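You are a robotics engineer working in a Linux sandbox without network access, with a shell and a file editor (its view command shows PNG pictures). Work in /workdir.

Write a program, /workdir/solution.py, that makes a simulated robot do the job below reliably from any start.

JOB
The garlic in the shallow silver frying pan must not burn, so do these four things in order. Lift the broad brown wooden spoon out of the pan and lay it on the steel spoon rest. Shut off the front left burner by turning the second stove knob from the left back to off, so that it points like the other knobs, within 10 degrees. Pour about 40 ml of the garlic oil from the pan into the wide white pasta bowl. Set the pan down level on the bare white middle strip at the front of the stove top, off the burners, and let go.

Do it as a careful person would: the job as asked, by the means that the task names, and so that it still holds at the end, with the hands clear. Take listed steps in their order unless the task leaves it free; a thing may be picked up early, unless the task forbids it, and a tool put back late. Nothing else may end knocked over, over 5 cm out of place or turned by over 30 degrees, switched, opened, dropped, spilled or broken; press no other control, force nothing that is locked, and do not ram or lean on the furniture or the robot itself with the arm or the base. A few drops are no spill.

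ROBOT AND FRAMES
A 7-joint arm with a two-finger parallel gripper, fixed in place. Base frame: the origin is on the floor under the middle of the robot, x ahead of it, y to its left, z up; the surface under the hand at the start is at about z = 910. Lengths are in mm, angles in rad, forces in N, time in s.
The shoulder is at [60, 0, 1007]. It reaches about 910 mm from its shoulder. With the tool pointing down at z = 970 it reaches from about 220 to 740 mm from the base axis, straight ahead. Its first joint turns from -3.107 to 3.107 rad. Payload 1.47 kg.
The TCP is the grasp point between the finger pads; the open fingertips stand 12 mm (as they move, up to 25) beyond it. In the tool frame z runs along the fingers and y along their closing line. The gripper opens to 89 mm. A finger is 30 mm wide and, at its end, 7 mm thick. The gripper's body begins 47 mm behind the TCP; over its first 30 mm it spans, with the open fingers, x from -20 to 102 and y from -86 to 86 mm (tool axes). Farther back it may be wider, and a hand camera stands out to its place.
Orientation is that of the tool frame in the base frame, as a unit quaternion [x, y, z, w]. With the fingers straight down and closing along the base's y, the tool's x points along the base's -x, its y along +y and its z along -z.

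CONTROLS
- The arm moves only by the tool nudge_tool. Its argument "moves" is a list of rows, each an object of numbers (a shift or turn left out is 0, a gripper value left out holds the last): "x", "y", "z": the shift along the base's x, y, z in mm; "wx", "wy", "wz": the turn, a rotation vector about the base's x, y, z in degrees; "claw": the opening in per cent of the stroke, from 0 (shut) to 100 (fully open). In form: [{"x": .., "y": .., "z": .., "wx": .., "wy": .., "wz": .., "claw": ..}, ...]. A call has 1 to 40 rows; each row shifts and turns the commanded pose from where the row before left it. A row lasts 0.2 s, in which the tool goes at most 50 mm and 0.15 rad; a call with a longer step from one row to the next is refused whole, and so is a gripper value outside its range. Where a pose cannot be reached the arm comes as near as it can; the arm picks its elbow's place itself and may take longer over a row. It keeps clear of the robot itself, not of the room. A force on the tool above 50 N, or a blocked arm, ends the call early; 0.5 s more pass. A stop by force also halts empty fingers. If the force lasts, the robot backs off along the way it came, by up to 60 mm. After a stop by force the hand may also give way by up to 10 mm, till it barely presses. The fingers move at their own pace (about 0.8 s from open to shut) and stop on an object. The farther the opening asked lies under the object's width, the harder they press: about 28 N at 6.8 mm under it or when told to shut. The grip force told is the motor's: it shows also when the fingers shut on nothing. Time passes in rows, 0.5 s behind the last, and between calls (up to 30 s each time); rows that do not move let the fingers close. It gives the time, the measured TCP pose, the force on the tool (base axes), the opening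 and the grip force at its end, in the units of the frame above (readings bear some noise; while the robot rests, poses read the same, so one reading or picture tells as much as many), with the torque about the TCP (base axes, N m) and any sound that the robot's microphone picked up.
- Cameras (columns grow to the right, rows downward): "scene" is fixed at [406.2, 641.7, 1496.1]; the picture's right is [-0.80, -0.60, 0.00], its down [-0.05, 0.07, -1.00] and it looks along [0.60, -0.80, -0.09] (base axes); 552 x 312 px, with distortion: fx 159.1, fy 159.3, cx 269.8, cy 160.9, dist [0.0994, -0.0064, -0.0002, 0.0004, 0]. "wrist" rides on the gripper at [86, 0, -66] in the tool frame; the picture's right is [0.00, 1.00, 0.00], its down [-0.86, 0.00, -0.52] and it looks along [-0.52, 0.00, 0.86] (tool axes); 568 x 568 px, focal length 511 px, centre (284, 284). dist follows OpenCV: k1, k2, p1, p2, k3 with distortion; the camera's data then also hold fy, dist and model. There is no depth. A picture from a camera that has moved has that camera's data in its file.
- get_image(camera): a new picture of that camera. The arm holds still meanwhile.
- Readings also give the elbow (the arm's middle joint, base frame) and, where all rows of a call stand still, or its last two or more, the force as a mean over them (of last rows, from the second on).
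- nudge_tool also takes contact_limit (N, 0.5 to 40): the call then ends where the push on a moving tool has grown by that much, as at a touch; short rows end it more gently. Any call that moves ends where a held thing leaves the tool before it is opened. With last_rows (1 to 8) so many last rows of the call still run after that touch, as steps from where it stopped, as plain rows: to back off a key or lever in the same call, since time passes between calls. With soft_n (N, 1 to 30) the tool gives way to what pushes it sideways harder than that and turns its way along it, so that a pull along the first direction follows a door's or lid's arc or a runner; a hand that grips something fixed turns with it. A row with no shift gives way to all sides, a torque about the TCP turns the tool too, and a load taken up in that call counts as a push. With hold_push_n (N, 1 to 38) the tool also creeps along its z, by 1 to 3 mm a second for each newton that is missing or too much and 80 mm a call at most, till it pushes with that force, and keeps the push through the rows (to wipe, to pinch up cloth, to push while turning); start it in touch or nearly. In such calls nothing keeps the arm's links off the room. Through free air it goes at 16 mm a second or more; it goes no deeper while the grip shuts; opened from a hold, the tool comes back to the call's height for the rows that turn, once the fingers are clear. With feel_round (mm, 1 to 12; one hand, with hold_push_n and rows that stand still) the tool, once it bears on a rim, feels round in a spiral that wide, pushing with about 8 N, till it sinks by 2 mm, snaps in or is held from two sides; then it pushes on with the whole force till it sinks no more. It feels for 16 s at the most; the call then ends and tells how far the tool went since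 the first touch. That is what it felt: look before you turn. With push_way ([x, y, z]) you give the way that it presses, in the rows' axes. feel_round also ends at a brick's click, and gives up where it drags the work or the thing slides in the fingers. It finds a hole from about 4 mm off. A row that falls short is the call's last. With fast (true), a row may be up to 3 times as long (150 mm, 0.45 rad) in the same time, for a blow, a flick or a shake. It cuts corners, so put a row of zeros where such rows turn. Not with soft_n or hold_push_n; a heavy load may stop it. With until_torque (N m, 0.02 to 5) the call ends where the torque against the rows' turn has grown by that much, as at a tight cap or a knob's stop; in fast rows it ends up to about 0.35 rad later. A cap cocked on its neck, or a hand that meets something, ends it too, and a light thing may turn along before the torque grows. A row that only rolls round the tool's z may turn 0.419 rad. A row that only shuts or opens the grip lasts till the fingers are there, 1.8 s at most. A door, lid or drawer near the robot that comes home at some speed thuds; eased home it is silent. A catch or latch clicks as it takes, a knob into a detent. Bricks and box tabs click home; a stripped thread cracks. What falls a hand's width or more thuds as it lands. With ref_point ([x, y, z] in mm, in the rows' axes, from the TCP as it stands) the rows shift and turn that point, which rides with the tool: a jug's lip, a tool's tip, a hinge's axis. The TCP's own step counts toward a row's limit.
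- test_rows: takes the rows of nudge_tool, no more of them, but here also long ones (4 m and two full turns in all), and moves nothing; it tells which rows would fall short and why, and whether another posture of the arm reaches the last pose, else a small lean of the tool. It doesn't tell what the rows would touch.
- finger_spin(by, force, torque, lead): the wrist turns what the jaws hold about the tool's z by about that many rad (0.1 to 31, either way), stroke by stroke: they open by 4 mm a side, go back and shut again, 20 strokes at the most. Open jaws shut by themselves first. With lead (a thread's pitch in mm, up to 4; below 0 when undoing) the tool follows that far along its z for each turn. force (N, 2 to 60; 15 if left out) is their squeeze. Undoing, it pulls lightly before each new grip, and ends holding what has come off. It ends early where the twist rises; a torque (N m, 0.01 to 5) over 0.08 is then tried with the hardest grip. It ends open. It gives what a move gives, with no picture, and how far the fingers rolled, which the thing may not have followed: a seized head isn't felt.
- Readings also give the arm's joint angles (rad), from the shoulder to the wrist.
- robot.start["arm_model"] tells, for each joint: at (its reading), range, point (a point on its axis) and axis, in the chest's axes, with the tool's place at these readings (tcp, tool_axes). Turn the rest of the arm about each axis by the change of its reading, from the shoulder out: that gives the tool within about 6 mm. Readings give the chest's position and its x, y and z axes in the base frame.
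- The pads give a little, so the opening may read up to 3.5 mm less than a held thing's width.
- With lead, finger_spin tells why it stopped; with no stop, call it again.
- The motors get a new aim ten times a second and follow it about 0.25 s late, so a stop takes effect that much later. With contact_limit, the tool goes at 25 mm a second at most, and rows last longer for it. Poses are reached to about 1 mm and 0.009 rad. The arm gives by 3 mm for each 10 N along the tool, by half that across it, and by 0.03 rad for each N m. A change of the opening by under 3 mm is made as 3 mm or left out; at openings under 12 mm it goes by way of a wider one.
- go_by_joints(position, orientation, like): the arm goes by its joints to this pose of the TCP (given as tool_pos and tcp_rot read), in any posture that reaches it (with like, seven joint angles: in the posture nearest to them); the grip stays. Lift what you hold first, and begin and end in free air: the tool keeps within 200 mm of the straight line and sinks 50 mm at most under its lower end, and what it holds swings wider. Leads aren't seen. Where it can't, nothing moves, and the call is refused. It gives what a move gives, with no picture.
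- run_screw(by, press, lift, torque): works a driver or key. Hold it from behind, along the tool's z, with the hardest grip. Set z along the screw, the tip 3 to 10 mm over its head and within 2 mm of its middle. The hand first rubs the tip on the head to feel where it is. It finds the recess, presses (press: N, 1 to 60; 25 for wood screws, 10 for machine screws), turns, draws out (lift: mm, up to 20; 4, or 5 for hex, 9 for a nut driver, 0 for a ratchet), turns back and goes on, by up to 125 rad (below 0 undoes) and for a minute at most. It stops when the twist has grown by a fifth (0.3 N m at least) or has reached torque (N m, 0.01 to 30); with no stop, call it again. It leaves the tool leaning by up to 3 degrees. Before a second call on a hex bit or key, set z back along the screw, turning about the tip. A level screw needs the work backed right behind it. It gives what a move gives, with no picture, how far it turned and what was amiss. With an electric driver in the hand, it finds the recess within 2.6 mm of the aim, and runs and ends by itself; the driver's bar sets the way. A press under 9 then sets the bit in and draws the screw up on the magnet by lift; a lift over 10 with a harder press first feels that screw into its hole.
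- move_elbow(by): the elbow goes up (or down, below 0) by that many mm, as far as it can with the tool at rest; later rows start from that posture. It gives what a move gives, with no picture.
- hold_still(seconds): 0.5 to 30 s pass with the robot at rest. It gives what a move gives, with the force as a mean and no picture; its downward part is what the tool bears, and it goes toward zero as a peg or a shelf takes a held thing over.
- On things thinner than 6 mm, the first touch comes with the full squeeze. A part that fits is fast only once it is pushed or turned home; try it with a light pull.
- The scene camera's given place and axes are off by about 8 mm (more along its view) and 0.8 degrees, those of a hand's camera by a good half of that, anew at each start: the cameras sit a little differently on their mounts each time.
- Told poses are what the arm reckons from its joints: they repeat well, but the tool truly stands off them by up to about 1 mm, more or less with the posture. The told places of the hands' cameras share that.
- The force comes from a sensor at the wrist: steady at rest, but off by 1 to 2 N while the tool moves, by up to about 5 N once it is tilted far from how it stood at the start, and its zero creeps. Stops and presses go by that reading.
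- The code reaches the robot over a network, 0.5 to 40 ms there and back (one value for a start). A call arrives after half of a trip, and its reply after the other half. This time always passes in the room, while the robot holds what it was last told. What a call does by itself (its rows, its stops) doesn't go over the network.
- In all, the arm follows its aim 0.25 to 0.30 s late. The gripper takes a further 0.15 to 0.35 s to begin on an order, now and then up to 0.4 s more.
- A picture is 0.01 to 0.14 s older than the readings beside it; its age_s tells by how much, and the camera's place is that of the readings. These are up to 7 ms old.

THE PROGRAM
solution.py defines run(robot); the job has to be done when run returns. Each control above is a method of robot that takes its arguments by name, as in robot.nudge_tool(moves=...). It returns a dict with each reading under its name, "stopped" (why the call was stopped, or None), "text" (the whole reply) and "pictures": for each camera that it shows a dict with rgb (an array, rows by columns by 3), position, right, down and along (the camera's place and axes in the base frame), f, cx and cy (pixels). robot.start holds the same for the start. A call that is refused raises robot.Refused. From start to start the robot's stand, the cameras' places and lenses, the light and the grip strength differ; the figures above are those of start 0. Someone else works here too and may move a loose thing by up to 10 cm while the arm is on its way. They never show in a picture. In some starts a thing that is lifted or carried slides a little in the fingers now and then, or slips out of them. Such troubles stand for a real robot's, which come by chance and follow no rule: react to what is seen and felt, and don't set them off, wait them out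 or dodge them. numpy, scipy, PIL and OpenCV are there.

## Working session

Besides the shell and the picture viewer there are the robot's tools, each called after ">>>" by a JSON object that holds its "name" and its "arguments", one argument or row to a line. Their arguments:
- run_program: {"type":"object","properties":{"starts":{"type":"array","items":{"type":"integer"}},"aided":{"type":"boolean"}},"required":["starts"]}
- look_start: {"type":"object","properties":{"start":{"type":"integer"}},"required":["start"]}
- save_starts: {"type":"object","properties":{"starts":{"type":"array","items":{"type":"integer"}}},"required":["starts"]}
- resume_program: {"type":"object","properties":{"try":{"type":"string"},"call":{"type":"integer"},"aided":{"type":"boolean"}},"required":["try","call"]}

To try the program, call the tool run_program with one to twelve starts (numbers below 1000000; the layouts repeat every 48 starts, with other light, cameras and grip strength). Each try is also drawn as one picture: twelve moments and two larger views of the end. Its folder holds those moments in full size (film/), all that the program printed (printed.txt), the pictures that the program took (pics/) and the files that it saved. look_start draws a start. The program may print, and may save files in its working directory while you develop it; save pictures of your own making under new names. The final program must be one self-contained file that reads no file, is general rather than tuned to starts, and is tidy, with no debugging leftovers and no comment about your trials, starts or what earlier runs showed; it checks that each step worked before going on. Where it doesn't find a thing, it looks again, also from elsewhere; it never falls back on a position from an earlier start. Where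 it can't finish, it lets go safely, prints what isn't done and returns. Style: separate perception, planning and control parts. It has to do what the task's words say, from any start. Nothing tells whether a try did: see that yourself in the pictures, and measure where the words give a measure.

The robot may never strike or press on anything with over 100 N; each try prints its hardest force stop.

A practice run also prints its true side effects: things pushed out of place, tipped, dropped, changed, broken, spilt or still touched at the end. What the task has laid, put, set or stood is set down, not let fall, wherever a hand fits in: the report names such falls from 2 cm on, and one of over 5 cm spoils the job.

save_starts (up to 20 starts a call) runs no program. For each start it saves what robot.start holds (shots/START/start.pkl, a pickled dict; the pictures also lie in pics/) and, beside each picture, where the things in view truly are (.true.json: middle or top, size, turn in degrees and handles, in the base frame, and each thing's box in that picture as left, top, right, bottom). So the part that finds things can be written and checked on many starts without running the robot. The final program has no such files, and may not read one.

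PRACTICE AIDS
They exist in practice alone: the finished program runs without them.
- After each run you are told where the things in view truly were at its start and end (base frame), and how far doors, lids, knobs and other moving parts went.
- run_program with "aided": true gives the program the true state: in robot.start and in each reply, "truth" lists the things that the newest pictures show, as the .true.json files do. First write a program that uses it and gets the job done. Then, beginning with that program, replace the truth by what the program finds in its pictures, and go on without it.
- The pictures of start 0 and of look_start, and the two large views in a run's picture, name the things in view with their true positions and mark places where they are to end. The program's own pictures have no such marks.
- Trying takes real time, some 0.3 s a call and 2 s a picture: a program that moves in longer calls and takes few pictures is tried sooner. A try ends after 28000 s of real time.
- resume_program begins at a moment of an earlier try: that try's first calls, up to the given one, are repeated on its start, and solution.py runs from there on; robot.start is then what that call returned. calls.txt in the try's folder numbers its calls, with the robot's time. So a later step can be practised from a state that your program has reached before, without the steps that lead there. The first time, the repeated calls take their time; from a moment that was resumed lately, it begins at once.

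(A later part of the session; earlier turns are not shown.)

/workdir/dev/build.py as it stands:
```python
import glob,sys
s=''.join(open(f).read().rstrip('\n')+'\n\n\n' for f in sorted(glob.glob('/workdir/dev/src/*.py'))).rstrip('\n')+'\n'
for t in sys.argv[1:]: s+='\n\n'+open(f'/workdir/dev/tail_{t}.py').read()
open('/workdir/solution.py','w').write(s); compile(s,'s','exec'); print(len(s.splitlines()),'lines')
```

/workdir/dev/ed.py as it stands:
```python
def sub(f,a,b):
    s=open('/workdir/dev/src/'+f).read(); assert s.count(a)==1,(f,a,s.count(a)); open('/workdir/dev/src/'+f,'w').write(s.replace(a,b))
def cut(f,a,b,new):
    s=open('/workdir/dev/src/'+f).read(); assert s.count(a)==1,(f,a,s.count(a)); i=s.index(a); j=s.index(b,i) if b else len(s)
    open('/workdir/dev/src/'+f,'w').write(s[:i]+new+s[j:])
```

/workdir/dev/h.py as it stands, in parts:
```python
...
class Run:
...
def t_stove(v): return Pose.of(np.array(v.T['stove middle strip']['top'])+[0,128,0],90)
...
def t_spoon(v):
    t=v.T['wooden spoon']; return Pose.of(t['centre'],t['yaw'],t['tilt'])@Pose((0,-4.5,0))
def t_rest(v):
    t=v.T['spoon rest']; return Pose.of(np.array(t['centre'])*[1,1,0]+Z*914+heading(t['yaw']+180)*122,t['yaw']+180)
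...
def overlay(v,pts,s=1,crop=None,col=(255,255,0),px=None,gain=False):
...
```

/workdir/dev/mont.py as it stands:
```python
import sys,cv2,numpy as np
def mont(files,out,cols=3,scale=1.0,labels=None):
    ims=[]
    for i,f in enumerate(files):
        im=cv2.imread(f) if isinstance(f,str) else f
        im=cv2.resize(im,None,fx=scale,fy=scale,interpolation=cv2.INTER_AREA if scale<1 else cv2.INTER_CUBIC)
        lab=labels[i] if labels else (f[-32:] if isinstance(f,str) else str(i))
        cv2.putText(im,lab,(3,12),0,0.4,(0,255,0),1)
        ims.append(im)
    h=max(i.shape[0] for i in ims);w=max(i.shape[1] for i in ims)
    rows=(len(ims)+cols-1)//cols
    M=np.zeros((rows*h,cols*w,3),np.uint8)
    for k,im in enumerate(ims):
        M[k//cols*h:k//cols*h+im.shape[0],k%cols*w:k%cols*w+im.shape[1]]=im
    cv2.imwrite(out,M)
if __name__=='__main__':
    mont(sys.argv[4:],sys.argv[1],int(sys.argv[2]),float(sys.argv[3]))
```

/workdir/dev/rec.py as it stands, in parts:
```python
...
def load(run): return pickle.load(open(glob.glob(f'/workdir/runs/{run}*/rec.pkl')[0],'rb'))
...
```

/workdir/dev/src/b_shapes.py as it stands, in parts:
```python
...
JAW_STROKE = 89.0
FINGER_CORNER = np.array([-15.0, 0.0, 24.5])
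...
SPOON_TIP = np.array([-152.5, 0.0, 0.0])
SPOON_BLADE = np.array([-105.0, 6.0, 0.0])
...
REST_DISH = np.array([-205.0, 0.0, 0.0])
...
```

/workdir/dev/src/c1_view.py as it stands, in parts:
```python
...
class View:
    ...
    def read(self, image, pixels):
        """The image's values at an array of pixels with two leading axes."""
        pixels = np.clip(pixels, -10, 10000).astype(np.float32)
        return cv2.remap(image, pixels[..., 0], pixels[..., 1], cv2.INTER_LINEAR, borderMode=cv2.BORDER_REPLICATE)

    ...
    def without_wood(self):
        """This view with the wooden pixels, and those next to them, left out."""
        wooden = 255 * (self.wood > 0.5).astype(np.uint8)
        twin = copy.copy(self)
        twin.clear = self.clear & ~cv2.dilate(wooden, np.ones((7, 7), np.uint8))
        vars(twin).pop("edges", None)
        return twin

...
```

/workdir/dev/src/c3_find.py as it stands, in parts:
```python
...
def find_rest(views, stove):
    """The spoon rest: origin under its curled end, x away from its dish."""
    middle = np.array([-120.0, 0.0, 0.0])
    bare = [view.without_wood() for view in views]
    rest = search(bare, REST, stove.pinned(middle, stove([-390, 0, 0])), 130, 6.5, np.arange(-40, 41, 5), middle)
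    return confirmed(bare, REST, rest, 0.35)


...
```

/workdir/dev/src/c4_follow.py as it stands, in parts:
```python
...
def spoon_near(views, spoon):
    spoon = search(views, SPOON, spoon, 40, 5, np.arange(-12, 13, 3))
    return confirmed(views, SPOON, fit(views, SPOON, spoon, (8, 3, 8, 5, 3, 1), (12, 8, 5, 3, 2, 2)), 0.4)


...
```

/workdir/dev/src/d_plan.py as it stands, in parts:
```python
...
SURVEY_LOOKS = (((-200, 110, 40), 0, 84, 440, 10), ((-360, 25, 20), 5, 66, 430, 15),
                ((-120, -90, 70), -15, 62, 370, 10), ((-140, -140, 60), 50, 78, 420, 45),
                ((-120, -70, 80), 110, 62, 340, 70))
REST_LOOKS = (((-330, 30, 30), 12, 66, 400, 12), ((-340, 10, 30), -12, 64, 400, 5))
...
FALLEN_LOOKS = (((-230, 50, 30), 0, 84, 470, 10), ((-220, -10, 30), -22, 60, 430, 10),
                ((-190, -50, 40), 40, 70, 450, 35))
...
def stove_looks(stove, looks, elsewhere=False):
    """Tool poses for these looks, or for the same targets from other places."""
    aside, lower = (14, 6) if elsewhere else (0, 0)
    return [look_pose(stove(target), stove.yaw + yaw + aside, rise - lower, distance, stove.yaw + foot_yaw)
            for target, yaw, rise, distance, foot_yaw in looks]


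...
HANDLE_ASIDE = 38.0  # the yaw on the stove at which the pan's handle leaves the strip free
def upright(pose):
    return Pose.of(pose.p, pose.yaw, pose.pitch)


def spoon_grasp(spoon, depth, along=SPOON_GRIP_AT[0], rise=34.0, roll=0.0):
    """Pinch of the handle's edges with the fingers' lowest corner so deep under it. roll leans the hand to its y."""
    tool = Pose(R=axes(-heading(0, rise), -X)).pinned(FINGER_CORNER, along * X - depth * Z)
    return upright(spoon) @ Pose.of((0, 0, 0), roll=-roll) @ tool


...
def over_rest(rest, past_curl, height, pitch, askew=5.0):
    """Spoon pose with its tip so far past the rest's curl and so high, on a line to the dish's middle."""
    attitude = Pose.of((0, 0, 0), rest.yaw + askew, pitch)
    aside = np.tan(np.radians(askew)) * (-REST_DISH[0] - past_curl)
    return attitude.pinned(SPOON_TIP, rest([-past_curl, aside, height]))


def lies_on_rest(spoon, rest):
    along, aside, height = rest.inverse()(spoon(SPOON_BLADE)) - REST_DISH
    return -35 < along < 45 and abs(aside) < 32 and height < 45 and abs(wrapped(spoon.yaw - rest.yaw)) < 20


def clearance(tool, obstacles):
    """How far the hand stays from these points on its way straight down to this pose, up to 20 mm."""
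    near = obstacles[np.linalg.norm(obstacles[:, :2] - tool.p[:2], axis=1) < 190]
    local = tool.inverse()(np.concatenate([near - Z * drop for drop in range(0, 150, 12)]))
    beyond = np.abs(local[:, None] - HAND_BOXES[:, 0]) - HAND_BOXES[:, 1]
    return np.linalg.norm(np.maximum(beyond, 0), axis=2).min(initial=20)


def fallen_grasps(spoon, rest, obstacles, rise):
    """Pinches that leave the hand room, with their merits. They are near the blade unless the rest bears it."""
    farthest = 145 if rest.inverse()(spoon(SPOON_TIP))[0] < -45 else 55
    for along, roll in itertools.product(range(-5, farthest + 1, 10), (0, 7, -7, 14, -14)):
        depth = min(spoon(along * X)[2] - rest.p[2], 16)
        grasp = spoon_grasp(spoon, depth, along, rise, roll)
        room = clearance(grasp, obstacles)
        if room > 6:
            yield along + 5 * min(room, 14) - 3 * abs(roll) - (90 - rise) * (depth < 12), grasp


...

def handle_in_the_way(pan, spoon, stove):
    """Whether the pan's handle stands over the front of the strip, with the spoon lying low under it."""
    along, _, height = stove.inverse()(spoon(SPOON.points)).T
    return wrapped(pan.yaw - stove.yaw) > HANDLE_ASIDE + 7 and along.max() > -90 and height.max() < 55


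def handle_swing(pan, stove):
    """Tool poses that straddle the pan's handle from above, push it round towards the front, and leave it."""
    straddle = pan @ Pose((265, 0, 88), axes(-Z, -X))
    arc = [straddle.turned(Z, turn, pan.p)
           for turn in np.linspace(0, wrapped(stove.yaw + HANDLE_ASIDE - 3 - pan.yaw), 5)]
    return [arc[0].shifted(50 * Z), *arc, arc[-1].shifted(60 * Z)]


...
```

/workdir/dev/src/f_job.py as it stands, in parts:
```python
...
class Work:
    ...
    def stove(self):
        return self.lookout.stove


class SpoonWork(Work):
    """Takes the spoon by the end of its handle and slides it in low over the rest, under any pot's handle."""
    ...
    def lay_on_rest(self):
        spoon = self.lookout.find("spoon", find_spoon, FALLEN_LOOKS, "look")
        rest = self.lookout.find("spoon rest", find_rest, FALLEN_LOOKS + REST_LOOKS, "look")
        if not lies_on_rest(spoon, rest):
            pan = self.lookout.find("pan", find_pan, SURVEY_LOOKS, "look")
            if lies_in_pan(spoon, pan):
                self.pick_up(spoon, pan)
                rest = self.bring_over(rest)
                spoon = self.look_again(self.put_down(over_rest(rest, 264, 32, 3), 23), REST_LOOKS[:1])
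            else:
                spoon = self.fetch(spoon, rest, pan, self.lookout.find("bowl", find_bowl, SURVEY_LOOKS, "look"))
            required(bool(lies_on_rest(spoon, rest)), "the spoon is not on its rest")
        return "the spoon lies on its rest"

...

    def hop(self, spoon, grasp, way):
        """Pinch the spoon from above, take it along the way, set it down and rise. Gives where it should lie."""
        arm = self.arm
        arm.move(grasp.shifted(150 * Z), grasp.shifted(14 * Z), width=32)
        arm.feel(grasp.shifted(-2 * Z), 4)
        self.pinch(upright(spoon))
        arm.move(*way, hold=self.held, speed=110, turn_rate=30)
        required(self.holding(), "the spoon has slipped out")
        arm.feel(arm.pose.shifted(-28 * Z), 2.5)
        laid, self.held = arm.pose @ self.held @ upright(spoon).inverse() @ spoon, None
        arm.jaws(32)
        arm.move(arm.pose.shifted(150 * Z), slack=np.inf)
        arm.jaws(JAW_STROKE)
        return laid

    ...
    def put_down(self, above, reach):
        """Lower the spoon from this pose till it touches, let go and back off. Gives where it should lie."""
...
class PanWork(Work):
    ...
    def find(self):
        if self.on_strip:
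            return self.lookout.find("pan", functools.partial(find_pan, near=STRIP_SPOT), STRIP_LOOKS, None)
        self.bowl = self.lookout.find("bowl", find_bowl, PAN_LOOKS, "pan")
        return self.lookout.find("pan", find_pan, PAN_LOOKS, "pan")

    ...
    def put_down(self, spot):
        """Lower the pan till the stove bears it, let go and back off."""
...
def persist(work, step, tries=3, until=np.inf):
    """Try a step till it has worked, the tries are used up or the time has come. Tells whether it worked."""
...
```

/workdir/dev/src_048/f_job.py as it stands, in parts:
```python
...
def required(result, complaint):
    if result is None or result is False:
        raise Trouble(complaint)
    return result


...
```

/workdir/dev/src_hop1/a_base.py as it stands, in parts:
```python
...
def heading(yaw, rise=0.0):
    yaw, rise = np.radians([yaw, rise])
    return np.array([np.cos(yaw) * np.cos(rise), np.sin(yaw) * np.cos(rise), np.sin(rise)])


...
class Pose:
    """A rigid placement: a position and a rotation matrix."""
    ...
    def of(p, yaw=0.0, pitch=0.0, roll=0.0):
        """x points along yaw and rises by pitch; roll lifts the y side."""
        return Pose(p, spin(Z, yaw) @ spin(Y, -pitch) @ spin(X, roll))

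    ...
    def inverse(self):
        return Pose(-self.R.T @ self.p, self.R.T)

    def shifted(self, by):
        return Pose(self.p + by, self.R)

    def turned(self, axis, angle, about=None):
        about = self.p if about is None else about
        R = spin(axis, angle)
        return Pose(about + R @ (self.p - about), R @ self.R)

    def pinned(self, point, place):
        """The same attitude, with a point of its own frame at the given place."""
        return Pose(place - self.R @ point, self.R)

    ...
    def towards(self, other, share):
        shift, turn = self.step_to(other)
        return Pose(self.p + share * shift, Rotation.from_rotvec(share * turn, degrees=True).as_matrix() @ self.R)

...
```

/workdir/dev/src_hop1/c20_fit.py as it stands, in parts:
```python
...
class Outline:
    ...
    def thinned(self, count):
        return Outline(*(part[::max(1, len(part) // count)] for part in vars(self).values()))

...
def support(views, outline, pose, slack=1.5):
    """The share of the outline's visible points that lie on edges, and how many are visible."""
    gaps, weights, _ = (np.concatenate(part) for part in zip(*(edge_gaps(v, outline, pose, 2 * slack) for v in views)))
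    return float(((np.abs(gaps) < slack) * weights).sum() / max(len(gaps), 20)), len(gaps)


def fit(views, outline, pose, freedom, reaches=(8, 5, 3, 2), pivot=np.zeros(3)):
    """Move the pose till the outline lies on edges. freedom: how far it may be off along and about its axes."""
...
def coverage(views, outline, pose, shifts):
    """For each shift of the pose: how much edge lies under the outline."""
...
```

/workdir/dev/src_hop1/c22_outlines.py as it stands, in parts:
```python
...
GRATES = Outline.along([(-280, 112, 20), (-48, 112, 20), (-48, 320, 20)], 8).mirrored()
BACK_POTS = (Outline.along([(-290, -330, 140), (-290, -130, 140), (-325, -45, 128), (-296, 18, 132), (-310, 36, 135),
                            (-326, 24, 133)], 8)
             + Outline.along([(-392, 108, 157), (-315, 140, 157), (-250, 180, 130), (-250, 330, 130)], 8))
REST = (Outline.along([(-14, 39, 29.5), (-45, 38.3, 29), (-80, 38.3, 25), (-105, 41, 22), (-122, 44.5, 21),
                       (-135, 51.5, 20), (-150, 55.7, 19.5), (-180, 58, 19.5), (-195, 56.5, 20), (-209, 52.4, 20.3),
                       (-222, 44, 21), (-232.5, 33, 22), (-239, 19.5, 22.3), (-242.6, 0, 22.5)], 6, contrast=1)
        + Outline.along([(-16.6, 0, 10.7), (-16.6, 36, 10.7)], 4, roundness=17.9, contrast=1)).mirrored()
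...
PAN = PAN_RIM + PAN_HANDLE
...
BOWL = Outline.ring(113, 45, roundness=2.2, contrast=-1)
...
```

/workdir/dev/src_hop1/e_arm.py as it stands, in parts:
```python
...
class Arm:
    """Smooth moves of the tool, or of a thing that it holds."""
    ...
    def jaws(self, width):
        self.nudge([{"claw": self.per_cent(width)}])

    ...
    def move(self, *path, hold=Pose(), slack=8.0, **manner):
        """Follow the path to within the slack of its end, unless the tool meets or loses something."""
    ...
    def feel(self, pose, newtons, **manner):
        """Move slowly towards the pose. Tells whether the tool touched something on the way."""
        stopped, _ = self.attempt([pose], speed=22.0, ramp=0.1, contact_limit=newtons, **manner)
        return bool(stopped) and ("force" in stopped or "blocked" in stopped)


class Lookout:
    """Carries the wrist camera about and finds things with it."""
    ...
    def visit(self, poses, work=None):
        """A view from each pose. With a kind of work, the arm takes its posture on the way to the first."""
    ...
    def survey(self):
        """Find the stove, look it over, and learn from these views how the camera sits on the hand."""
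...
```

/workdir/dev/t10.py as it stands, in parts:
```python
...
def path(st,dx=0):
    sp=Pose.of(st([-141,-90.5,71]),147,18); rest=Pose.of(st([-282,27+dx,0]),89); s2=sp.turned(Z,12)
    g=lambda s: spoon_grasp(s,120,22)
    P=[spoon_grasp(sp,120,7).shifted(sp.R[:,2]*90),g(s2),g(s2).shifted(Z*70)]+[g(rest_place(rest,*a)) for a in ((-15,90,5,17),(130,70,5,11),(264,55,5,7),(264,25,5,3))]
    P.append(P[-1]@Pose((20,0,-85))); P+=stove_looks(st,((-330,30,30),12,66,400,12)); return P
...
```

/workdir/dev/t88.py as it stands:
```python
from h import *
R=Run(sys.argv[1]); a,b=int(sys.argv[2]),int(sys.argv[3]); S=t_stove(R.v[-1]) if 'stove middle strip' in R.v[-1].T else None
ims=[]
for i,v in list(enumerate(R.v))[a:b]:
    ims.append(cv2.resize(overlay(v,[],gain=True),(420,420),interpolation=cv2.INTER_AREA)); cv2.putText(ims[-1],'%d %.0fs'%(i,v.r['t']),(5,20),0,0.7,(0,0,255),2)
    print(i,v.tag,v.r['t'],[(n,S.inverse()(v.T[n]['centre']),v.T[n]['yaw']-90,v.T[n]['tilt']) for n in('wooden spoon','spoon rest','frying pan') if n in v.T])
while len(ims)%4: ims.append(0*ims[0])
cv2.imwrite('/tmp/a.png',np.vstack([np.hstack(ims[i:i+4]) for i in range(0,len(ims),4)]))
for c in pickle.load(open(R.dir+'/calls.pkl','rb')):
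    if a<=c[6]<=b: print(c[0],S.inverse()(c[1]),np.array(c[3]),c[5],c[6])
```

View /tmp/a.png

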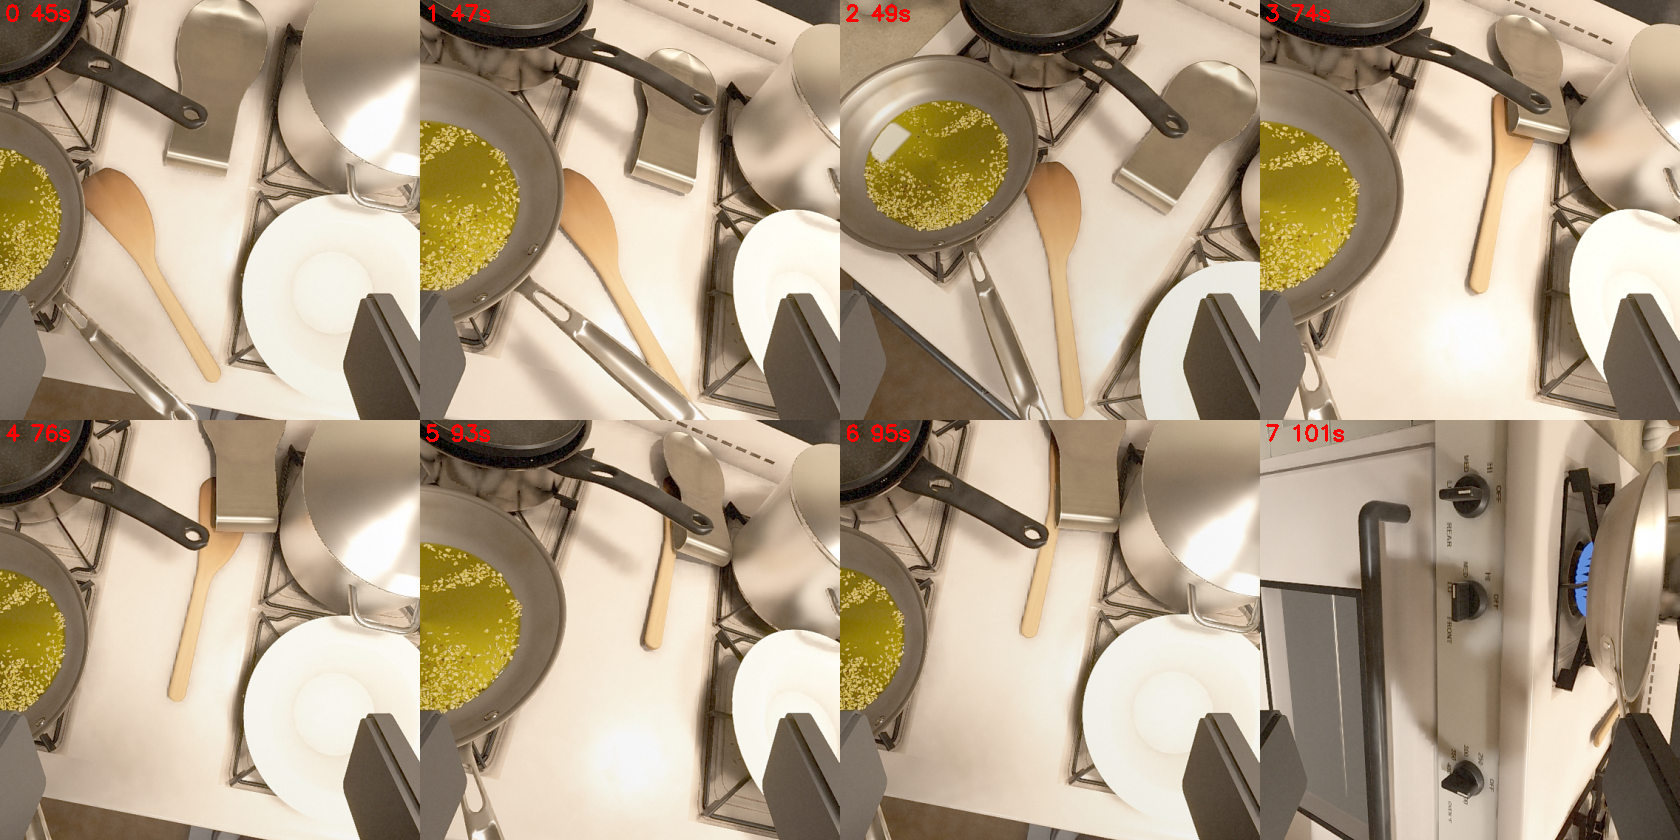

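```bash
cd /workdir/dev; sed -n 24,44p ../runs/073_start136/calls.txt | tr '\n' ';'; grep spoon_sag ../runs/072_start136/log.txt | cut -c1-140 | head -3; cat > tail_exp.py <<'E'
def run(robot):
    np.set_printoptions(precision=1,suppress=True)
    arm=Arm(robot); S=Pose.of((331,-357,914),90)
    def true():
        r=robot.get_image(camera='wrist'); t=[t for t in r['truth'] if t['name']=='wooden spoon'][0]
        return Pose.of(t['centre'],t['yaw'],0)@Pose((0,-4.5,0)),t['tilt']
    sp=S@Pose.of((-141.8,-0.3,6),42.3,0)
    for along,rise in ((55,60),(35,90),(55,90),(35,75),(15,60),(55,75)):
        g=spoon_grasp(sp,sp.p[2]-914,along,rise)
        arm.move(g.shifted(60*Z),g.shifted(10*Z),width=32); arm.feel(g.shifted(-2*Z),4); z=arm.pose(FINGER_CORNER)[2]-914
        arm.jaws(0); w=arm.width; p=arm.pose
        arm.move(p.shifted(40*Z),speed=110); a,tilt=true()
        print(along,rise,'corner z %.1f'%z,w,arm.width,S.inverse()(a.p),a.yaw-90,tilt,arm.force)
        arm.move(p.shifted(3*Z),speed=60); arm.jaws(32); arm.move(p.shifted(60*Z)); sp,tilt=true(); sp.p[2]=920; print('    ',S.inverse()(sp.p),sp.yaw-90,tilt)
E
python3 build.py exp
```

```text
24 35.2 s nudge_tool;25 35.2 s get_image;26 37.6 s nudge_tool;27 39.0 s nudge_tool;28 41.1 s nudge_tool;29 43.0 s nudge_tool;30 44.6 s go_by_joints;31 44.6 s get_image;32 46.6 s nudge_tool;33 46.6 s get_image;34 48.6 s nudge_tool;35 48.6 s get_image;36 52.3 s nudge_tool;37 55.5 s nudge_tool;38 58.3 s nudge_tool;39 59.9 s nudge_tool;40 61.1 s nudge_tool;41 65.2 s nudge_tool;42 67.4 s nudge_tool;43 68.5 s nudge_tool;44 70.3 s nudge_tool;35.8 #8 spoon_sag SPOON 0.85/0.55 62 OK [ 422.4 -497.9 1050.1] 161.0 21.6 21.6 w 21.6 fz -0.6
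35.8 spoon_sag 0.0 []
39.2 #9 spoon_sag SPOON 0.86/0.55 58 OK [ 275.  -480.8 1045.3] 95.1 17.3 17.3 w 21.6 fz -0.8
1533 lines
```

>>> {"name": "resume_program", "arguments": {
  "try": "073_start136",
  "call": 37,
  "aided": true
}}

```text
start 136: the program crashed; ended at 82 s after 22 calls; force stops 0; side effects: none; picture: runs/074_start136/film.png
truly, at the start (base frame, mm): wooden spoon middle [419.0, -502.0, 985.0], turned 147.0 degrees; spoon rest middle [302.0, -761.0, 930.0], turned -91.0 degrees; front left burner knob middle [535.0, -353.0, 838.0], turned to 90.0 degrees (shut 0.0, open 165.0); frying pan middle [458.0, -479.0, 978.0], turned 152.0 degrees; pasta bowl middle [112.0, -519.0, 956.0], turned 180.0 degrees; stove middle strip top [331.0, -485.0, 914.0], turned 180.0 degrees; hood light knob middle [100.0, -471.0, 1655.0], turned to 90.0 degrees (shut 0.0, open 90.0)
truly, at the end (base frame, mm): wooden spoon middle [327.0, -502.0, 919.0], turned 135.0 degrees; spoon rest middle [302.0, -761.0, 930.0], turned -91.0 degrees; front left burner knob middle [535.0, -353.0, 838.0], turned to 90.0 degrees (shut 0.0, open 165.0); frying pan middle [484.0, -445.0, 978.0], turned 127.0 degrees; pasta bowl middle [112.0, -519.0, 956.0], turned 180.0 degrees; stove middle strip top [331.0, -485.0, 914.0], turned 180.0 degrees; oven knob middle [333.0, -353.0, 838.0], turned to 0.0 degrees (shut 0.0, open 265.0); burner grate middle [112.0, -523.0, 922.0], turned 180.0 degrees; front right burner knob middle [131.0, -353.0, 838.0], turned to 0.0 degrees (shut 0.0, open 165.0); burner grate middle [550.0, -523.0, 922.0], turned 180.0 degrees; back right burner knob middle [31.0, -353.0, 838.0], turned to 0.0 degrees (shut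 0.0, open 165.0); stock pot middle [112.0, -749.0, 1003.0], turned -90.0 degrees; stock pot lid middle [112.0, -749.0, 1094.0], turned -90.0 degrees; saucepan middle [474.0, -734.0, 993.0], turned 154.0 degrees; back left burner knob middle [635.0, -353.0, 838.0], turned to 0.0 degrees (shut 0.0, open 165.0); burner grate middle [550.0, -746.0, 922.0], turned 0.0 degrees
truly, parts that move: front left burner knob turns from 0 (shut) to 165 (open) degrees: 90 at the start, 90 to 90 on the way, 90 at the end; hood light knob turns from 0 (shut) to 90 (open) degrees: 90 at the start, 90 to 90 on the way, 90 at the end; oven knob turns from 0 (shut) to 265 (open) degrees: 0 at the start, 0 to 0 on the way, 0 at the end; front right burner knob turns from 0 (shut) to 165 (open) degrees: 0 at the start, 0 to 0 on the way, 0 at the end; back right burner knob turns from 0 (shut) to 165 (open) degrees: 0 at the start, 0 to 0 on the way, 0 at the end; back left burner knob turns from 0 (shut) to 165 (open) degrees: 0 at the start, 0 to 0 on the way, 0 at the end
55 60 corner z 0.6 20.4 19.9 [-142.9   -0.3   40. ] 43.0 6 [ 0.1 -0.3 -0.9]
     [-142.    -1.3    6. ] 42.0 3
35 90 corner z 0.4 20.7 20.7 [-143.    -0.3   44. ] 42.0 4 [-2.1 -1.1 -1.6]
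     [-141.9   -2.2    6. ] 44.0 4
Traceback (most recent call last):
  File "solution.py", line 1531, in run
    arm.move(p.shifted(40*Z),speed=110); a,tilt=true()
    ~~~~~~~~^^^^^^^^^^^^^^^^^^^^^^^^^^^
  File "solution.py", line 1054, in move
    self.heed(stopped)
    ~~~~~~~~~^^^^^^^^^
  File "solution.py", line 978, in heed
    raise Trouble(stopped)
<run_path>.Trouble: stopped in row 5: the held thing left the tool; the commanded pose is now the measured one
```

```bash
cd /workdir/dev; python3 - <<'E'
from ed import *
cut('d_plan.py','def fallen_grasps','def handle_in_the_way','''def blade_over_rest(spoon, rest):
    along, aside, height = rest.inverse()(spoon(SPOON_BLADE))
    return along < 0 and abs(aside) < 50 and height > 15


def fallen_grasps(spoon, rest, obstacles, rise):
    """Pinches that leave the hand room, with their merits. They are near the blade unless the rest bears it."""
    farthest = 145 if blade_over_rest(spoon, rest) else 45
    for along, roll in itertools.product(range(-5, farthest + 1, 10), (0, 7, -7, 14, -14)):
        depth = min(spoon(along * X)[2] - rest.p[2], 16)
        grasp = spoon_grasp(spoon, depth, along, rise, roll)
        room = clearance(grasp, obstacles)
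        if room > 6:
            yield along + 5 * min(room, 14) - 3 * abs(roll) - (90 - rise) * (depth < 12), grasp


def low_way(spoon, rest, past_curl):
    """Spoon poses from where it lies, out from under the pan and tip up over the curl, to so far onto the rest."""
    lifted, pitch = upright(spoon).shifted(15 * Z), (3 if past_curl > 150 else -7)
    end = over_rest(rest, past_curl, 50 - (past_curl - 17) * np.sin(np.radians(pitch)), pitch, 0)
    if blade_over_rest(spoon, rest):
        return [lifted, end]
    along, _, height = rest.inverse()(lifted(SPOON_TIP))
    drawn_back = lifted.shifted(max(15, 30 - along) * heading(spoon.yaw))
    return [drawn_back, over_rest(rest, -30, height, spoon.pitch, 0), over_rest(rest, -15, 82, -12, 0),
            over_rest(rest, 50, 82, -12, 0), end]


def best_hop(spoon, rest, obstacles):
    """A grasp of a fallen spoon and the way that brings it farthest onto the rest with room for the hand; or None."""
    least = max(25 - rest.inverse()(spoon(SPOON_TIP))[0], 60)
    hops = []
    for rise in (60, 75, 90):
        for merit, grasp in sorted(fallen_grasps(spoon, rest, obstacles, rise), key=lambda pair: -pair[0])[:2]:
            grip = upright(spoon).inverse() @ grasp
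            for past_curl in np.arange(264, least, -8):
                way = low_way(spoon, rest, past_curl)
                poses = [way[-1].shifted(-18 * Z)] + [a.towards(b, share) for a, b in zip(way, way[1:])
                                                      for share in (0, 0.33, 0.67)]
                if all(clearance(pose @ grip, obstacles) > 6 for pose in poses + way[-1:]):
                    hops.append((merit + past_curl, grasp, way))
                    break
    return max(hops, key=lambda hop: hop[0])[1:] if hops else None


''')
cut('f_job.py','''                spoon = self.look_again(self.put_down''','''    def hop(''','''                spoon, rest = self.look_again(self.put_down(over_rest(rest, 264, 32, 3), 23), REST_LOOKS[:1])
            else:
                spoon, rest = self.fetch(spoon, rest, pan)
            required(bool(lies_on_rest(spoon, rest)), "the spoon is not on its rest")
        return "the spoon lies on its rest"

    def look_again(self, spoon, looks):
        """Where the spoon and its rest are now that the hand has let go."""
        views = self.lookout.visit(stove_looks(self.stove, looks))
        return (required(spoon_near(views, spoon), "the spoon is not where it was laid"),
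                required(find_rest(views, self.stove), "the spoon rest does not show"))

    def fetch(self, spoon, rest, pan):
        """Bring a spoon that has fallen onto the rest in low hops, gripping it farther out each time."""
        bowl = self.lookout.find("bowl", find_bowl, SURVEY_LOOKS, "look")
        for _ in range(4):
            if lies_on_rest(spoon, rest) or self.arm.time > self.until:
                break
            if handle_in_the_way(pan, spoon, self.stove):
                above, *swing = handle_swing(pan, self.stove)
                self.arm.move(above, width=45)
                self.arm.move(*swing, speed=110)
                pan = Pose.of(pan.p, self.stove.yaw + HANDLE_ASIDE)
            obstacles = np.vstack([pan(PAN.points), bowl(BOWL.points), self.stove((GRATES + BACK_POTS).points)])
            grasp, way = required(best_hop(spoon, rest, obstacles), "the spoon lies where the hand has no room")
            spoon, rest = self.look_again(self.hop(spoon, grasp, way), FALLEN_LOOKS[1::-1])
        return spoon, rest

''')
sub('f_job.py','''        arm.move(arm.pose.shifted(150 * Z), slack=np.inf)
        arm.jaws(JAW_STROKE)
''','''        arm.move(arm.pose.shifted(60 * Z), slack=np.inf)
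        arm.move(arm.pose.shifted(110 * Z), width=JAW_STROKE, slack=np.inf)
''')
E
python3 t78.py | cut -c1-150
cat > t89.py <<'E'
from h import *
for d in sorted(glob.glob('/workdir/runs/0[6-7]*_start*')):
    n=d.split('/')[-1]
    if not os.path.exists(d+'/rec.pkl') or n[:3] not in('061','065','072'): continue
    R=Run(n); V=[v for v in R.v if v.tag in('visit<lay_on_rest','visit<look_again')]
    if not V: continue
    v=V[0]; S=t_stove(R.v[6]); t=time.time(); r=find_rest([v],S); T=t_rest(v)
    print(n,None if r is None else (T.inverse()(r.p),round(r.yaw-T.yaw,1),round(support([v.without_wood()],REST,r)[0],2),support([v.without_wood()],REST,r)[1]),'%.2f'%(time.time()-t),T.inverse()(t_spoon(v)(SPOON_BLADE))-REST_DISH)
E
python3 t89.py
```

```text
(-77.5, 9.1, 5) 43 0
    swing
    along 45 rise 60 roll 0 room 20.0 -> tip [-160.     0.    42.5] tcp [-246.8   26.6   76.5] wrist [396, 402, 318, 608, 609, 524] t 0.52
    along 145 rise 60 roll -0 room 20.0 -> tip [-240.     0.    38.3] tcp [-226.3   26.3   66.6] wrist [524, 515, 435, 588, 588, 503] t 0.37
    on rest
(-77.5, 9.1, 15.7) 43 8
    swing
    along 35 rise 60 roll 0 room 20.0 -> tip [-144.     0.    65.5] tcp [-239.1   26.5   55.3] wrist [446, 448, 365, 555, 552, 466] t 0.60
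    along 145 rise 60 roll -0 room 20.0 -> tip [-248.     0.    37.9] tcp [-234.5   26.4   68.9] wrist [465, 449, 370, 595, 595, 511] t 0.41
    on rest
(-97.2, 79.3, 4) 15 0
    swing
    none 3 0.44
(-173.2, 49.5, 69.9) 4 16
    none 19 0.64
(-284.3, 46.2, 35.7) 6 3
    along 145 rise 75 roll 0 room 11.6 -> tip [-200.     0.    40.4] tcp [-193.7   25.9   67.1] wrist [564, 570, 485, 624, 626, 541] t 0.47
    along 145 rise 60 roll -0 room 20.0 -> tip [-240.     0.    38.3] tcp [-226.3   26.3   66.6] wrist [552, 548, 465, 588, 588, 503] t 0.34
    on rest
(-108.9, 56.8, 4.3) 30 0
    swing
    along 35 rise 75 roll -14 room 14.5 -> tip [-112.     0.    61.6] tcp [-213.3   20.5   62.1] wrist [481, 473, 393, 632, 622, 540] t 0.55
    along 145 rise 60 roll -0 room 16.8 -> tip [-248.     0.    37.9] tcp [-234.7   26.4   72.8] wrist [444, 423, 347, 597, 597, 513] t 0.44
    on rest
(-142, -1.5, 6) 42 0
    swing
    along 45 rise 60 roll -0 room 10.0 -> tip [-160.     0.    42.5] tcp [-246.7   26.6   75.5] wrist [451, 461, 373, 607, 608, 523] t 0.47
    along 145 rise 60 roll -0 room 20.0 -> tip [-240.     0.    38.3] tcp [-226.3   26.3   66.6] wrist [524, 515, 435, 588, 588, 503] t 0.38
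    on rest
(-110, -20, 5) 55 0
    swing
    along 45 rise 60 roll 0 room 19.8 -> tip [-160.     0.    42.5] tcp [-246.8   26.6   76.5] wrist [446, 457, 369, 608, 609, 524] t 0.46
    along 145 rise 60 roll -0 room 20.0 -> tip [-240.     0.    38.3] tcp [-226.3   26.3   66.6] wrist [524, 515, 435, 588, 588, 503] t 0.38
    on rest
(-120, 40, 5) 10 0
    swing
    along 45 rise 60 roll -0 room 20.0 -> tip [-160.     0.    42.5] tcp [-246.8   26.6   76.5] wrist [426, 417, 338, 608, 609, 524] t 0.47
    along 145 rise 60 roll -0 room 20.0 -> tip [-240.     0.    38.3] tcp [-226.3   26.3   66.6] wrist [524, 515, 435, 588, 588, 503] t 0.38
    on rest
(-200, 50, 20) 5 -7
    swing
    along 145 rise 60 roll -0 room 20.0 -> tip [-264.     0.    37.1] tcp [-251.    26.6   79. ] wrist [380, 365, 289, 612, 614, 528] t 0.43
    on rest
(-95, -40, 60) 50 22
    none 0 0.18
(-100, -50, 35) 55 -13
    none 0 0.19
(-330, 45, 33) 5 3
    along 145 rise 60 roll -7 room 10.1 -> tip [-240.     0.    38.3] tcp [-226.3   24.8   66.5] wrist [543, 542, 458, 603, 598, 515] t 0.34
    on rest
061_start120 (array([ 0.6, -0.9,  0. ]), np.float64(0.3), 0.85, 85) 0.19 [-6.8  3.6 24.5]
061_start121 (array([-0.3,  1.3,  0. ]), np.float64(0.4), 0.87, 84) 0.16 [-12.9   8.5  24.5]
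061_start122 (array([1.2, 1.5, 0. ]), np.float64(-0.2), 0.86, 86) 0.17 [-14.8   6.5  24.5]
061_start123 (array([8. , 1.7, 0. ]), np.float64(1.3), 0.52, 84) 0.16 [-15.9   7.5  24.5]
061_start124 (array([ 0.4, -0.5,  0. ]), np.float64(0.2), 0.79, 86) 0.17 [-13.6   1.7  24.5]
061_start125 (array([ 1.2, -0.7,  0. ]), np.float64(0.1), 0.84, 85) 0.16 [-8.6  1.8 24.5]
061_start126 (array([1.4, 0.7, 0. ]), np.float64(-0.4), 0.83, 85) 0.17 [-15.    9.3  24.5]
061_start127 (array([ 0.4, -0.3,  0. ]), np.float64(-0.1), 0.84, 85) 0.16 [-12.7   1.5  24.5]
061_start128 (array([0.4, 1.2, 0. ]), np.float64(-0.4), 0.9, 85) 0.18 [-14.9   8.5  24.5]
061_start129 (array([-0.1,  0.1,  0. ]), np.float64(0.3), 0.82, 85) 0.17 [-16.8   6.4  24.5]
061_start130 (array([1.3, 0.1, 0. ]), np.float64(0.2), 0.74, 85) 0.17 [-17.8   3.4  24.5]
061_start131 (array([8.2, 2.4, 0. ]), np.float64(1.3), 0.53, 85) 0.17 [-14.8   5.5  24.5]
065_start118 (array([-1.5,  0.3,  0. ]), np.float64(-0.3), 0.8, 85) 0.17 [-17.   10.3  24.5]
065_start119 (array([-0.2, -0.3,  0. ]), np.float64(0.3), 0.84, 85) 0.17 [-16.8   6.4  24.5]
065_start132 (array([7.8, 1. , 0. ]), np.float64(1.2), 0.57, 85) 0.18 [-14.6   2.7  24.5]
065_start133 (array([7.7, 2. , 0. ]), np.float64(1.4), 0.53, 85) 0.16 [-14.8   5.5  24.5]
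065_start134 (array([-0.2, -0.3,  0. ]), np.float64(0.2), 0.84, 85) 0.16 [-15.8   4.5  24.5]
065_start135 (array([-0.2,  0.5,  0. ]), np.float64(0.3), 0.81, 85) 0.16 [-15.6   2.6  24.5]
065_start137 (array([-0.2,  0. ,  0. ]), np.float64(0.4), 0.84, 86) 0.17 [-14.6   1.7  24.5]
065_start138 (array([-1.8,  0.9,  0. ]), np.float64(0.3), 0.79, 85) 0.17 [-16.8   5.4  24.5]
065_start139 (array([ 0.1, -0.4,  0. ]), np.float64(-0.0), 0.86, 84) 0.16 [-14.8   4.5  24.5]
072_start136 (array([7.4, 1.7, 0. ]), np.float64(1.5), 0.56, 85) 0.16 [-15.6   1.6  24.5]
```

```bash
cd /workdir/dev; python3 - <<'E'
from ed import *
cut('d_plan.py','def blade_over_rest','def fallen_grasps','''def tip_over_rest(spoon, rest):
    along, aside, height = rest.inverse()(spoon(SPOON_TIP))
    return along < -30 and abs(aside) < 50 and height > 12


''')
s=open('src/d_plan.py').read().replace('blade_over_rest','tip_over_rest'); open('src/d_plan.py','w').write(s)
sub('d_plan.py','''    along, _, height = rest.inverse()(lifted(SPOON_TIP))
    drawn_back = lifted.shifted(max(15, 30 - along) * heading(spoon.yaw))
''','''    along, aside, height = rest.inverse()(lifted(SPOON_TIP))
    drawn_back = lifted.shifted(rest.R @ (max(30 - along, 0), -np.clip(aside, -12, 12), 0))
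''')
sub('d_plan.py','return -35 < along < 45','return -45 < along < 45')
E
python3 t78.py | cut -c1-110 | head -22
python3 - <<'E'
import pickle
r=pickle.load(open('../runs/065_start136/rec.pkl','rb'))[-1]['seat']
open('tail_cont2.py','w').write('''def run(robot):
    arm=Arm(robot); lookout=Lookout(robot,arm); lookout.survey(); spoon=SpoonWork(arm,lookout)
    persist(spoon,spoon.lay_on_rest,2); print(arm.time)
''')
E
python3 build.py cont cont2 log
```

```text
(-77.5, 9.1, 5) 43 0
    swing
    along 45 rise 60 roll 0 room 20.0 -> tip [-160.     0.    42.5] tcp [-246.8   26.6   76.5] wrist [396, 402
    along 145 rise 60 roll -0 room 20.0 -> tip [-240.     0.    38.3] tcp [-226.3   26.3   66.6] wrist [524, 5
    on rest
(-77.5, 9.1, 15.7) 43 8
    swing
    along 35 rise 60 roll 0 room 20.0 -> tip [-144.     0.    65.5] tcp [-239.1   26.5   55.3] wrist [446, 448
    along 145 rise 60 roll -0 room 20.0 -> tip [-248.     0.    37.9] tcp [-234.5   26.4   68.9] wrist [465, 4
    on rest
(-97.2, 79.3, 4) 15 0
    swing
    along 15 rise 60 roll -14 room 6.3 -> tip [-144.     0.    65.5] tcp [-257.6   20.7   69. ] wrist [427, 41
    along 145 rise 60 roll -0 room 20.0 -> tip [-248.     0.    37.9] tcp [-234.5   26.4   68.9] wrist [465, 4
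    on rest
(-173.2, 49.5, 69.9) 4 16
    along 105 rise 60 roll 0 room 12.8 -> tip [-200.     0.    40.4] tcp [-226.3   26.3   66.6] wrist [531, 52
    along 145 rise 60 roll -0 room 20.0 -> tip [-240.     0.    38.3] tcp [-226.3   26.3   66.6] wrist [552, 5
    on rest
(-284.3, 46.2, 35.7) 6 3
    along 145 rise 75 roll 0 room 11.6 -> tip [-200.     0.    40.4] tcp [-193.7   25.9   67.1] wrist [564, 57
    along 145 rise 60 roll -0 room 20.0 -> tip [-240.     0.    38.3] tcp [-226.3   26.3   66.6] wrist [552, 5
1585 lines
```

>>> {"name": "resume_program", "arguments": {
  "try": "065_start136",
  "call": 26,
  "aided": true
}}

```text
start 136: the program ran to its end; ended at 76 s after 23 calls; force stops 0; side effects: none; picture: runs/075_start136/film.png
truly, at the start (base frame, mm): wooden spoon middle [419.0, -502.0, 985.0], turned 147.0 degrees; spoon rest middle [302.0, -761.0, 930.0], turned -91.0 degrees; front left burner knob middle [535.0, -353.0, 838.0], turned to 90.0 degrees (shut 0.0, open 165.0); frying pan middle [458.0, -479.0, 978.0], turned 152.0 degrees; pasta bowl middle [112.0, -519.0, 956.0], turned 180.0 degrees; stove middle strip top [331.0, -485.0, 914.0], turned 180.0 degrees; hood light knob middle [100.0, -471.0, 1655.0], turned to 90.0 degrees (shut 0.0, open 90.0)
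truly, at the end (base frame, mm): wooden spoon middle [298.0, -637.0, 950.0], turned 89.0 degrees; spoon rest middle [302.0, -761.0, 930.0], turned -91.0 degrees; front left burner knob middle [535.0, -353.0, 838.0], turned to 90.0 degrees (shut 0.0, open 165.0); frying pan middle [483.0, -445.0, 978.0], turned 127.0 degrees; pasta bowl middle [112.0, -519.0, 956.0], turned 180.0 degrees; stove middle strip top [331.0, -485.0, 914.0], turned 180.0 degrees; stock pot lid middle [112.0, -749.0, 1094.0], turned -90.0 degrees; hood light knob middle [100.0, -471.0, 1655.0], turned to 90.0 degrees (shut 0.0, open 90.0); burner grate middle [112.0, -523.0, 922.0], turned 180.0 degrees; stock pot middle [112.0, -749.0, 1003.0], turned -90.0 degrees
truly, parts that move: front left burner knob turns from 0 (shut) to 165 (open) degrees: 90 at the start, 90 to 90 on the way, 90 at the end; hood light knob turns from 0 (shut) to 90 (open) degrees: 90 at the start, 90 to 90 on the way, 90 at the end; oven knob turns from 0 (shut) to 265 (open) degrees: 0 at the start, 0 to 0 on the way, 0 at the end; front right burner knob turns from 0 (shut) to 165 (open) degrees: 0 at the start, 0 to 0 on the way, 0 at the end; back right burner knob turns from 0 (shut) to 165 (open) degrees: 0 at the start, 0 to 0 on the way, 0 at the end; back left burner knob turns from 0 (shut) to 165 (open) degrees: 0 at the start, 0 to 0 on the way, 0 at the end
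Trouble: slipped
Trouble: the spoon rest does not show
75.9
```

```bash
cd /workdir/dev; cat ../runs/075_start136/log.txt | cut -c1-150; python3 t88.py 075_start136 3 6
```

```text
37.6 STOP stopped in row 9: the held thing left the tool; the commanded pose is  [-0.2 -0.1 -0.4]
48.6 #2 find_spoon SPOON 0.73/0.45 486 OK [ 331.3 -498.8  920. ] 132.3 -0.9 7.0 w 88.8 fz -0.1
48.6 #2 find_rest REST 0.66/0.35 306 OK [ 303.  -642.4  914. ] 89.3 0.0 0.0 w 88.8 fz -0.1
48.6 #2 find_pan PAN_RIM 0.83/0.33 212 OK [ 548.8 -528.9  933.2] 151.8 0.0 0.0 w 88.8 fz -0.1
48.6 #2 find_bowl BOWL 0.90/0.30 158 OK [ 110.9 -520.5  934. ] 0.0 0.0 0.0 w 88.8 fz -0.1
60.2 STOP stopped in row 5: the force on the tool changed by as much as was aske [ 0.1 -0.3 -0.1]
67.7 STOP stopped in row 6: the force on the tool changed by as much as was aske [-0.2  0.3  0.8]
75.9 #4 spoon_near SPOON 0.66/0.40 328 OK [ 302.4 -635.7  949.4] 89.3 -2.6 9.1 w 88.8 fz -0.1
75.9 #4 find_rest REST 0.30/0.35 166 NO [ 319.3 -615.9  914. ] 85.5 0.0 0.0 w 88.8 fz -0.1
75.9 joints [-0.7 -0.9 -1.5  1.4 -1.1  0.3 -0.5] [ 0.4  0.3 -0.1  2.5 -0.   1.4  1.1]
3 visit<look_again 73.9 [('wooden spoon', array([-280.,   33.,   36.]), -1.0, 3), ('spoon rest', array([-404.,   29.,   16.]), -181.0, 0), ('frying pan', array([ -88., -152.,   64.]), 37.0, 0)]
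4 visit<look_again 75.9 [('wooden spoon', array([-280.,   33.,   36.]), -1.0, 3), ('spoon rest', array([-404.,   29.,   16.]), -181.0, 0), ('frying pan', array([ -88., -152.,   64.]), 37.0, 0)]
52.4 [-46.6  16.1 158.2] [ 0.   0.  -0.2] 44.8 3
55.7 [ 46.  -65.7 167.3] [-0.2  0.   0. ] 44.8 3
58.6 [-116.4   23.2   42.2] [ 0.2 -0.1 -0.2] 31.6 3
60.2 [-117.    23.1   29.1] [ 0.1 -0.3 -0.1] 31.6 3
61.4 [-117.2   22.9   29.5] [ 0.7 -0.2  0.9] 19.9 3
65.9 [-241.8   28.6   66.6] [-0.1 -0.3 -0.9] 19.9 3
67.7 [-241.8   27.9   50.9] [-0.2  0.3  0.8] 19.6 3
68.9 [-241.7   28.2   50.6] [ 0.1 -0.3 -0.3] 31.9 3
70.2 [-241.2   29.3  110.8] [ 0.1 -0.4 -0.3] 31.9 3
71.8 [-240.8   28.6  220.9] [ 0.1  0.  -0.4] 88.8 3
73.9 [-34.7 -61.3 297.9] [ 0.1 -0.3 -0.5] 88.8 3
75.9 [-152.7   56.8  391.3] [ 0.2 -0.1 -0.1] 88.8 4
```

View /tmp/a.png

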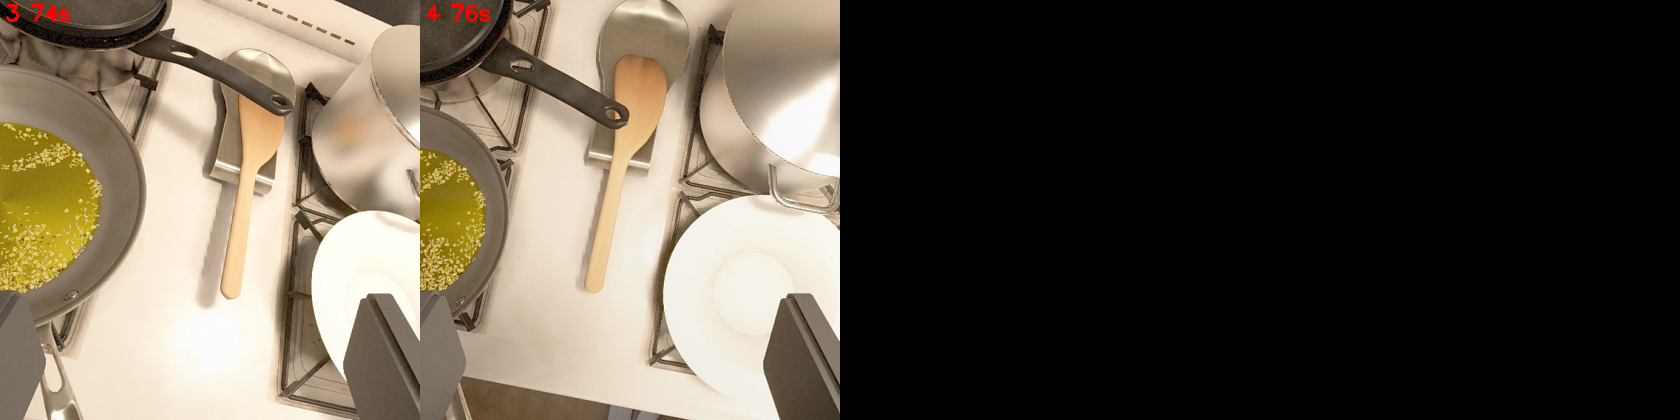

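```bash
cd /workdir/dev; cat > t90.py <<'E'
from h import *
R=Run('075_start136'); V=R.v[3:5]; S=Pose.of((331,-357,914),90); T=t_rest(V[0]); bare=[v.without_wood() for v in V]
print(T.p,support(bare,REST,T),[support([b],REST,T) for b in bare]); f=fit(bare,REST,T,(2,2,0,0,0,1),(5,3,2)); print(f.p,support(bare,REST,f))
middle = np.array([-120.0, 0.0, 0.0]); guess=S.pinned(middle, S([-390, 0, 0]))
offsets = np.arange(-130, 130.1, 6.5)
shifts = np.stack(np.meshgrid(offsets, offsets, [0.0]), -1).reshape(-1, 3) @ guess.R.T
poses = [guess.turned(guess.R[:, 2], turn, guess(middle)) for turn in np.arange(-40,41,5)]
scores = np.array([coverage(bare, REST.thinned(50), pose, shifts) for pose in poses])
peaks = scores == maximum_filter(scores.reshape(len(poses), len(offsets), -1), 3).reshape(scores.shape)
a,b = np.unravel_index(np.argsort(-scores * peaks, axis=None)[:14], scores.shape)
for i,j in zip(a,b):
    g=poses[i].shifted(shifts[j]); f=fit(bare,REST,g,(6.5,6.5,0,0,0,5),(10,7,5,3,2),middle); print(scores[i,j],g.p,g.yaw,f.p,support(bare,REST,f))
cv2.imwrite('/tmp/a.png',np.hstack([overlay(v,[T(REST.points)],2,(150,0,500,350),col=(0,0,255)) for v in V]))
E
python3 t90.py
```

```text
[ 304.1 -639.   914. ] (0.43298983573913574, 161) [(0.3202187716960907, 84), (0.5560128688812256, 77)]
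[ 303.7 -640.2  914. ] (0.5740223526954651, 160)
10.345924338440392 [ 322.  -614.5  914. ] 84.99999999999999 [ 319.1 -616.   914. ] (0.2884635925292969, 168)
7.920741975691865 [ 138.7 -655.2  914. ] 124.99999999999999 [ 137.7 -654.6  914. ] (0.24715891480445862, 190)
7.828151955207714 [ 177.7 -603.2  914. ] 124.99999999999999 [ 180.1 -604.6  914. ] (0.24213795363903046, 193)
7.749904191458351 [ 150.3 -631.7  914. ] 114.99999999999997 [ 147.7 -635.   914. ] (0.195398211479187, 188)
7.51988426279792 [ 212.  -621.2  914. ] 109.99999999999999 [ 210.4 -619.3  914. ] (0.31336018443107605, 170)
7.367049422748963 [ 322.  -640.5  914. ] 84.99999999999999 [ 321. -644.  914.] (0.4552936851978302, 149)
7.206977278078832 [ 210.2 -648.7  914. ] 124.99999999999999 [ 213.1 -645.6  914. ] (0.2321264147758484, 190)
6.741741994198366 [ 189.4 -624.6  914. ] 104.99999999999999 [ 185.3 -626.4  914. ] (0.19898167252540588, 184)
6.727442016938308 [ 190.5 -660.   914. ] 95.0 [ 192.5 -655.9  914. ] (0.20262736082077026, 197)
6.615137185063638 [ 242.5 -640.5  914. ] 95.0 [ 241.7 -642.6  914. ] (0.2256525158882141, 159)
6.565156536404021 [ 228.4 -644.1  914. ] 104.99999999999999 [ 226.6 -645.8  914. ] (0.2372950315475464, 162)
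6.442283005540736 [ 253.  -672.5  914. ] 89.99999999999999 [ 249.3 -672.6  914. ] (0.24202647805213928, 152)
6.2257568962201875 [ 189.3 -625.2  914. ] 114.99999999999997 [ 189.9 -626.6  914. ] (0.23560687899589539, 172)
6.197487638839129 [ 261.  -545.6  914. ] 59.99999999999999 [ 259.1 -548.8  914. ] (0.17514747381210327, 207)
```

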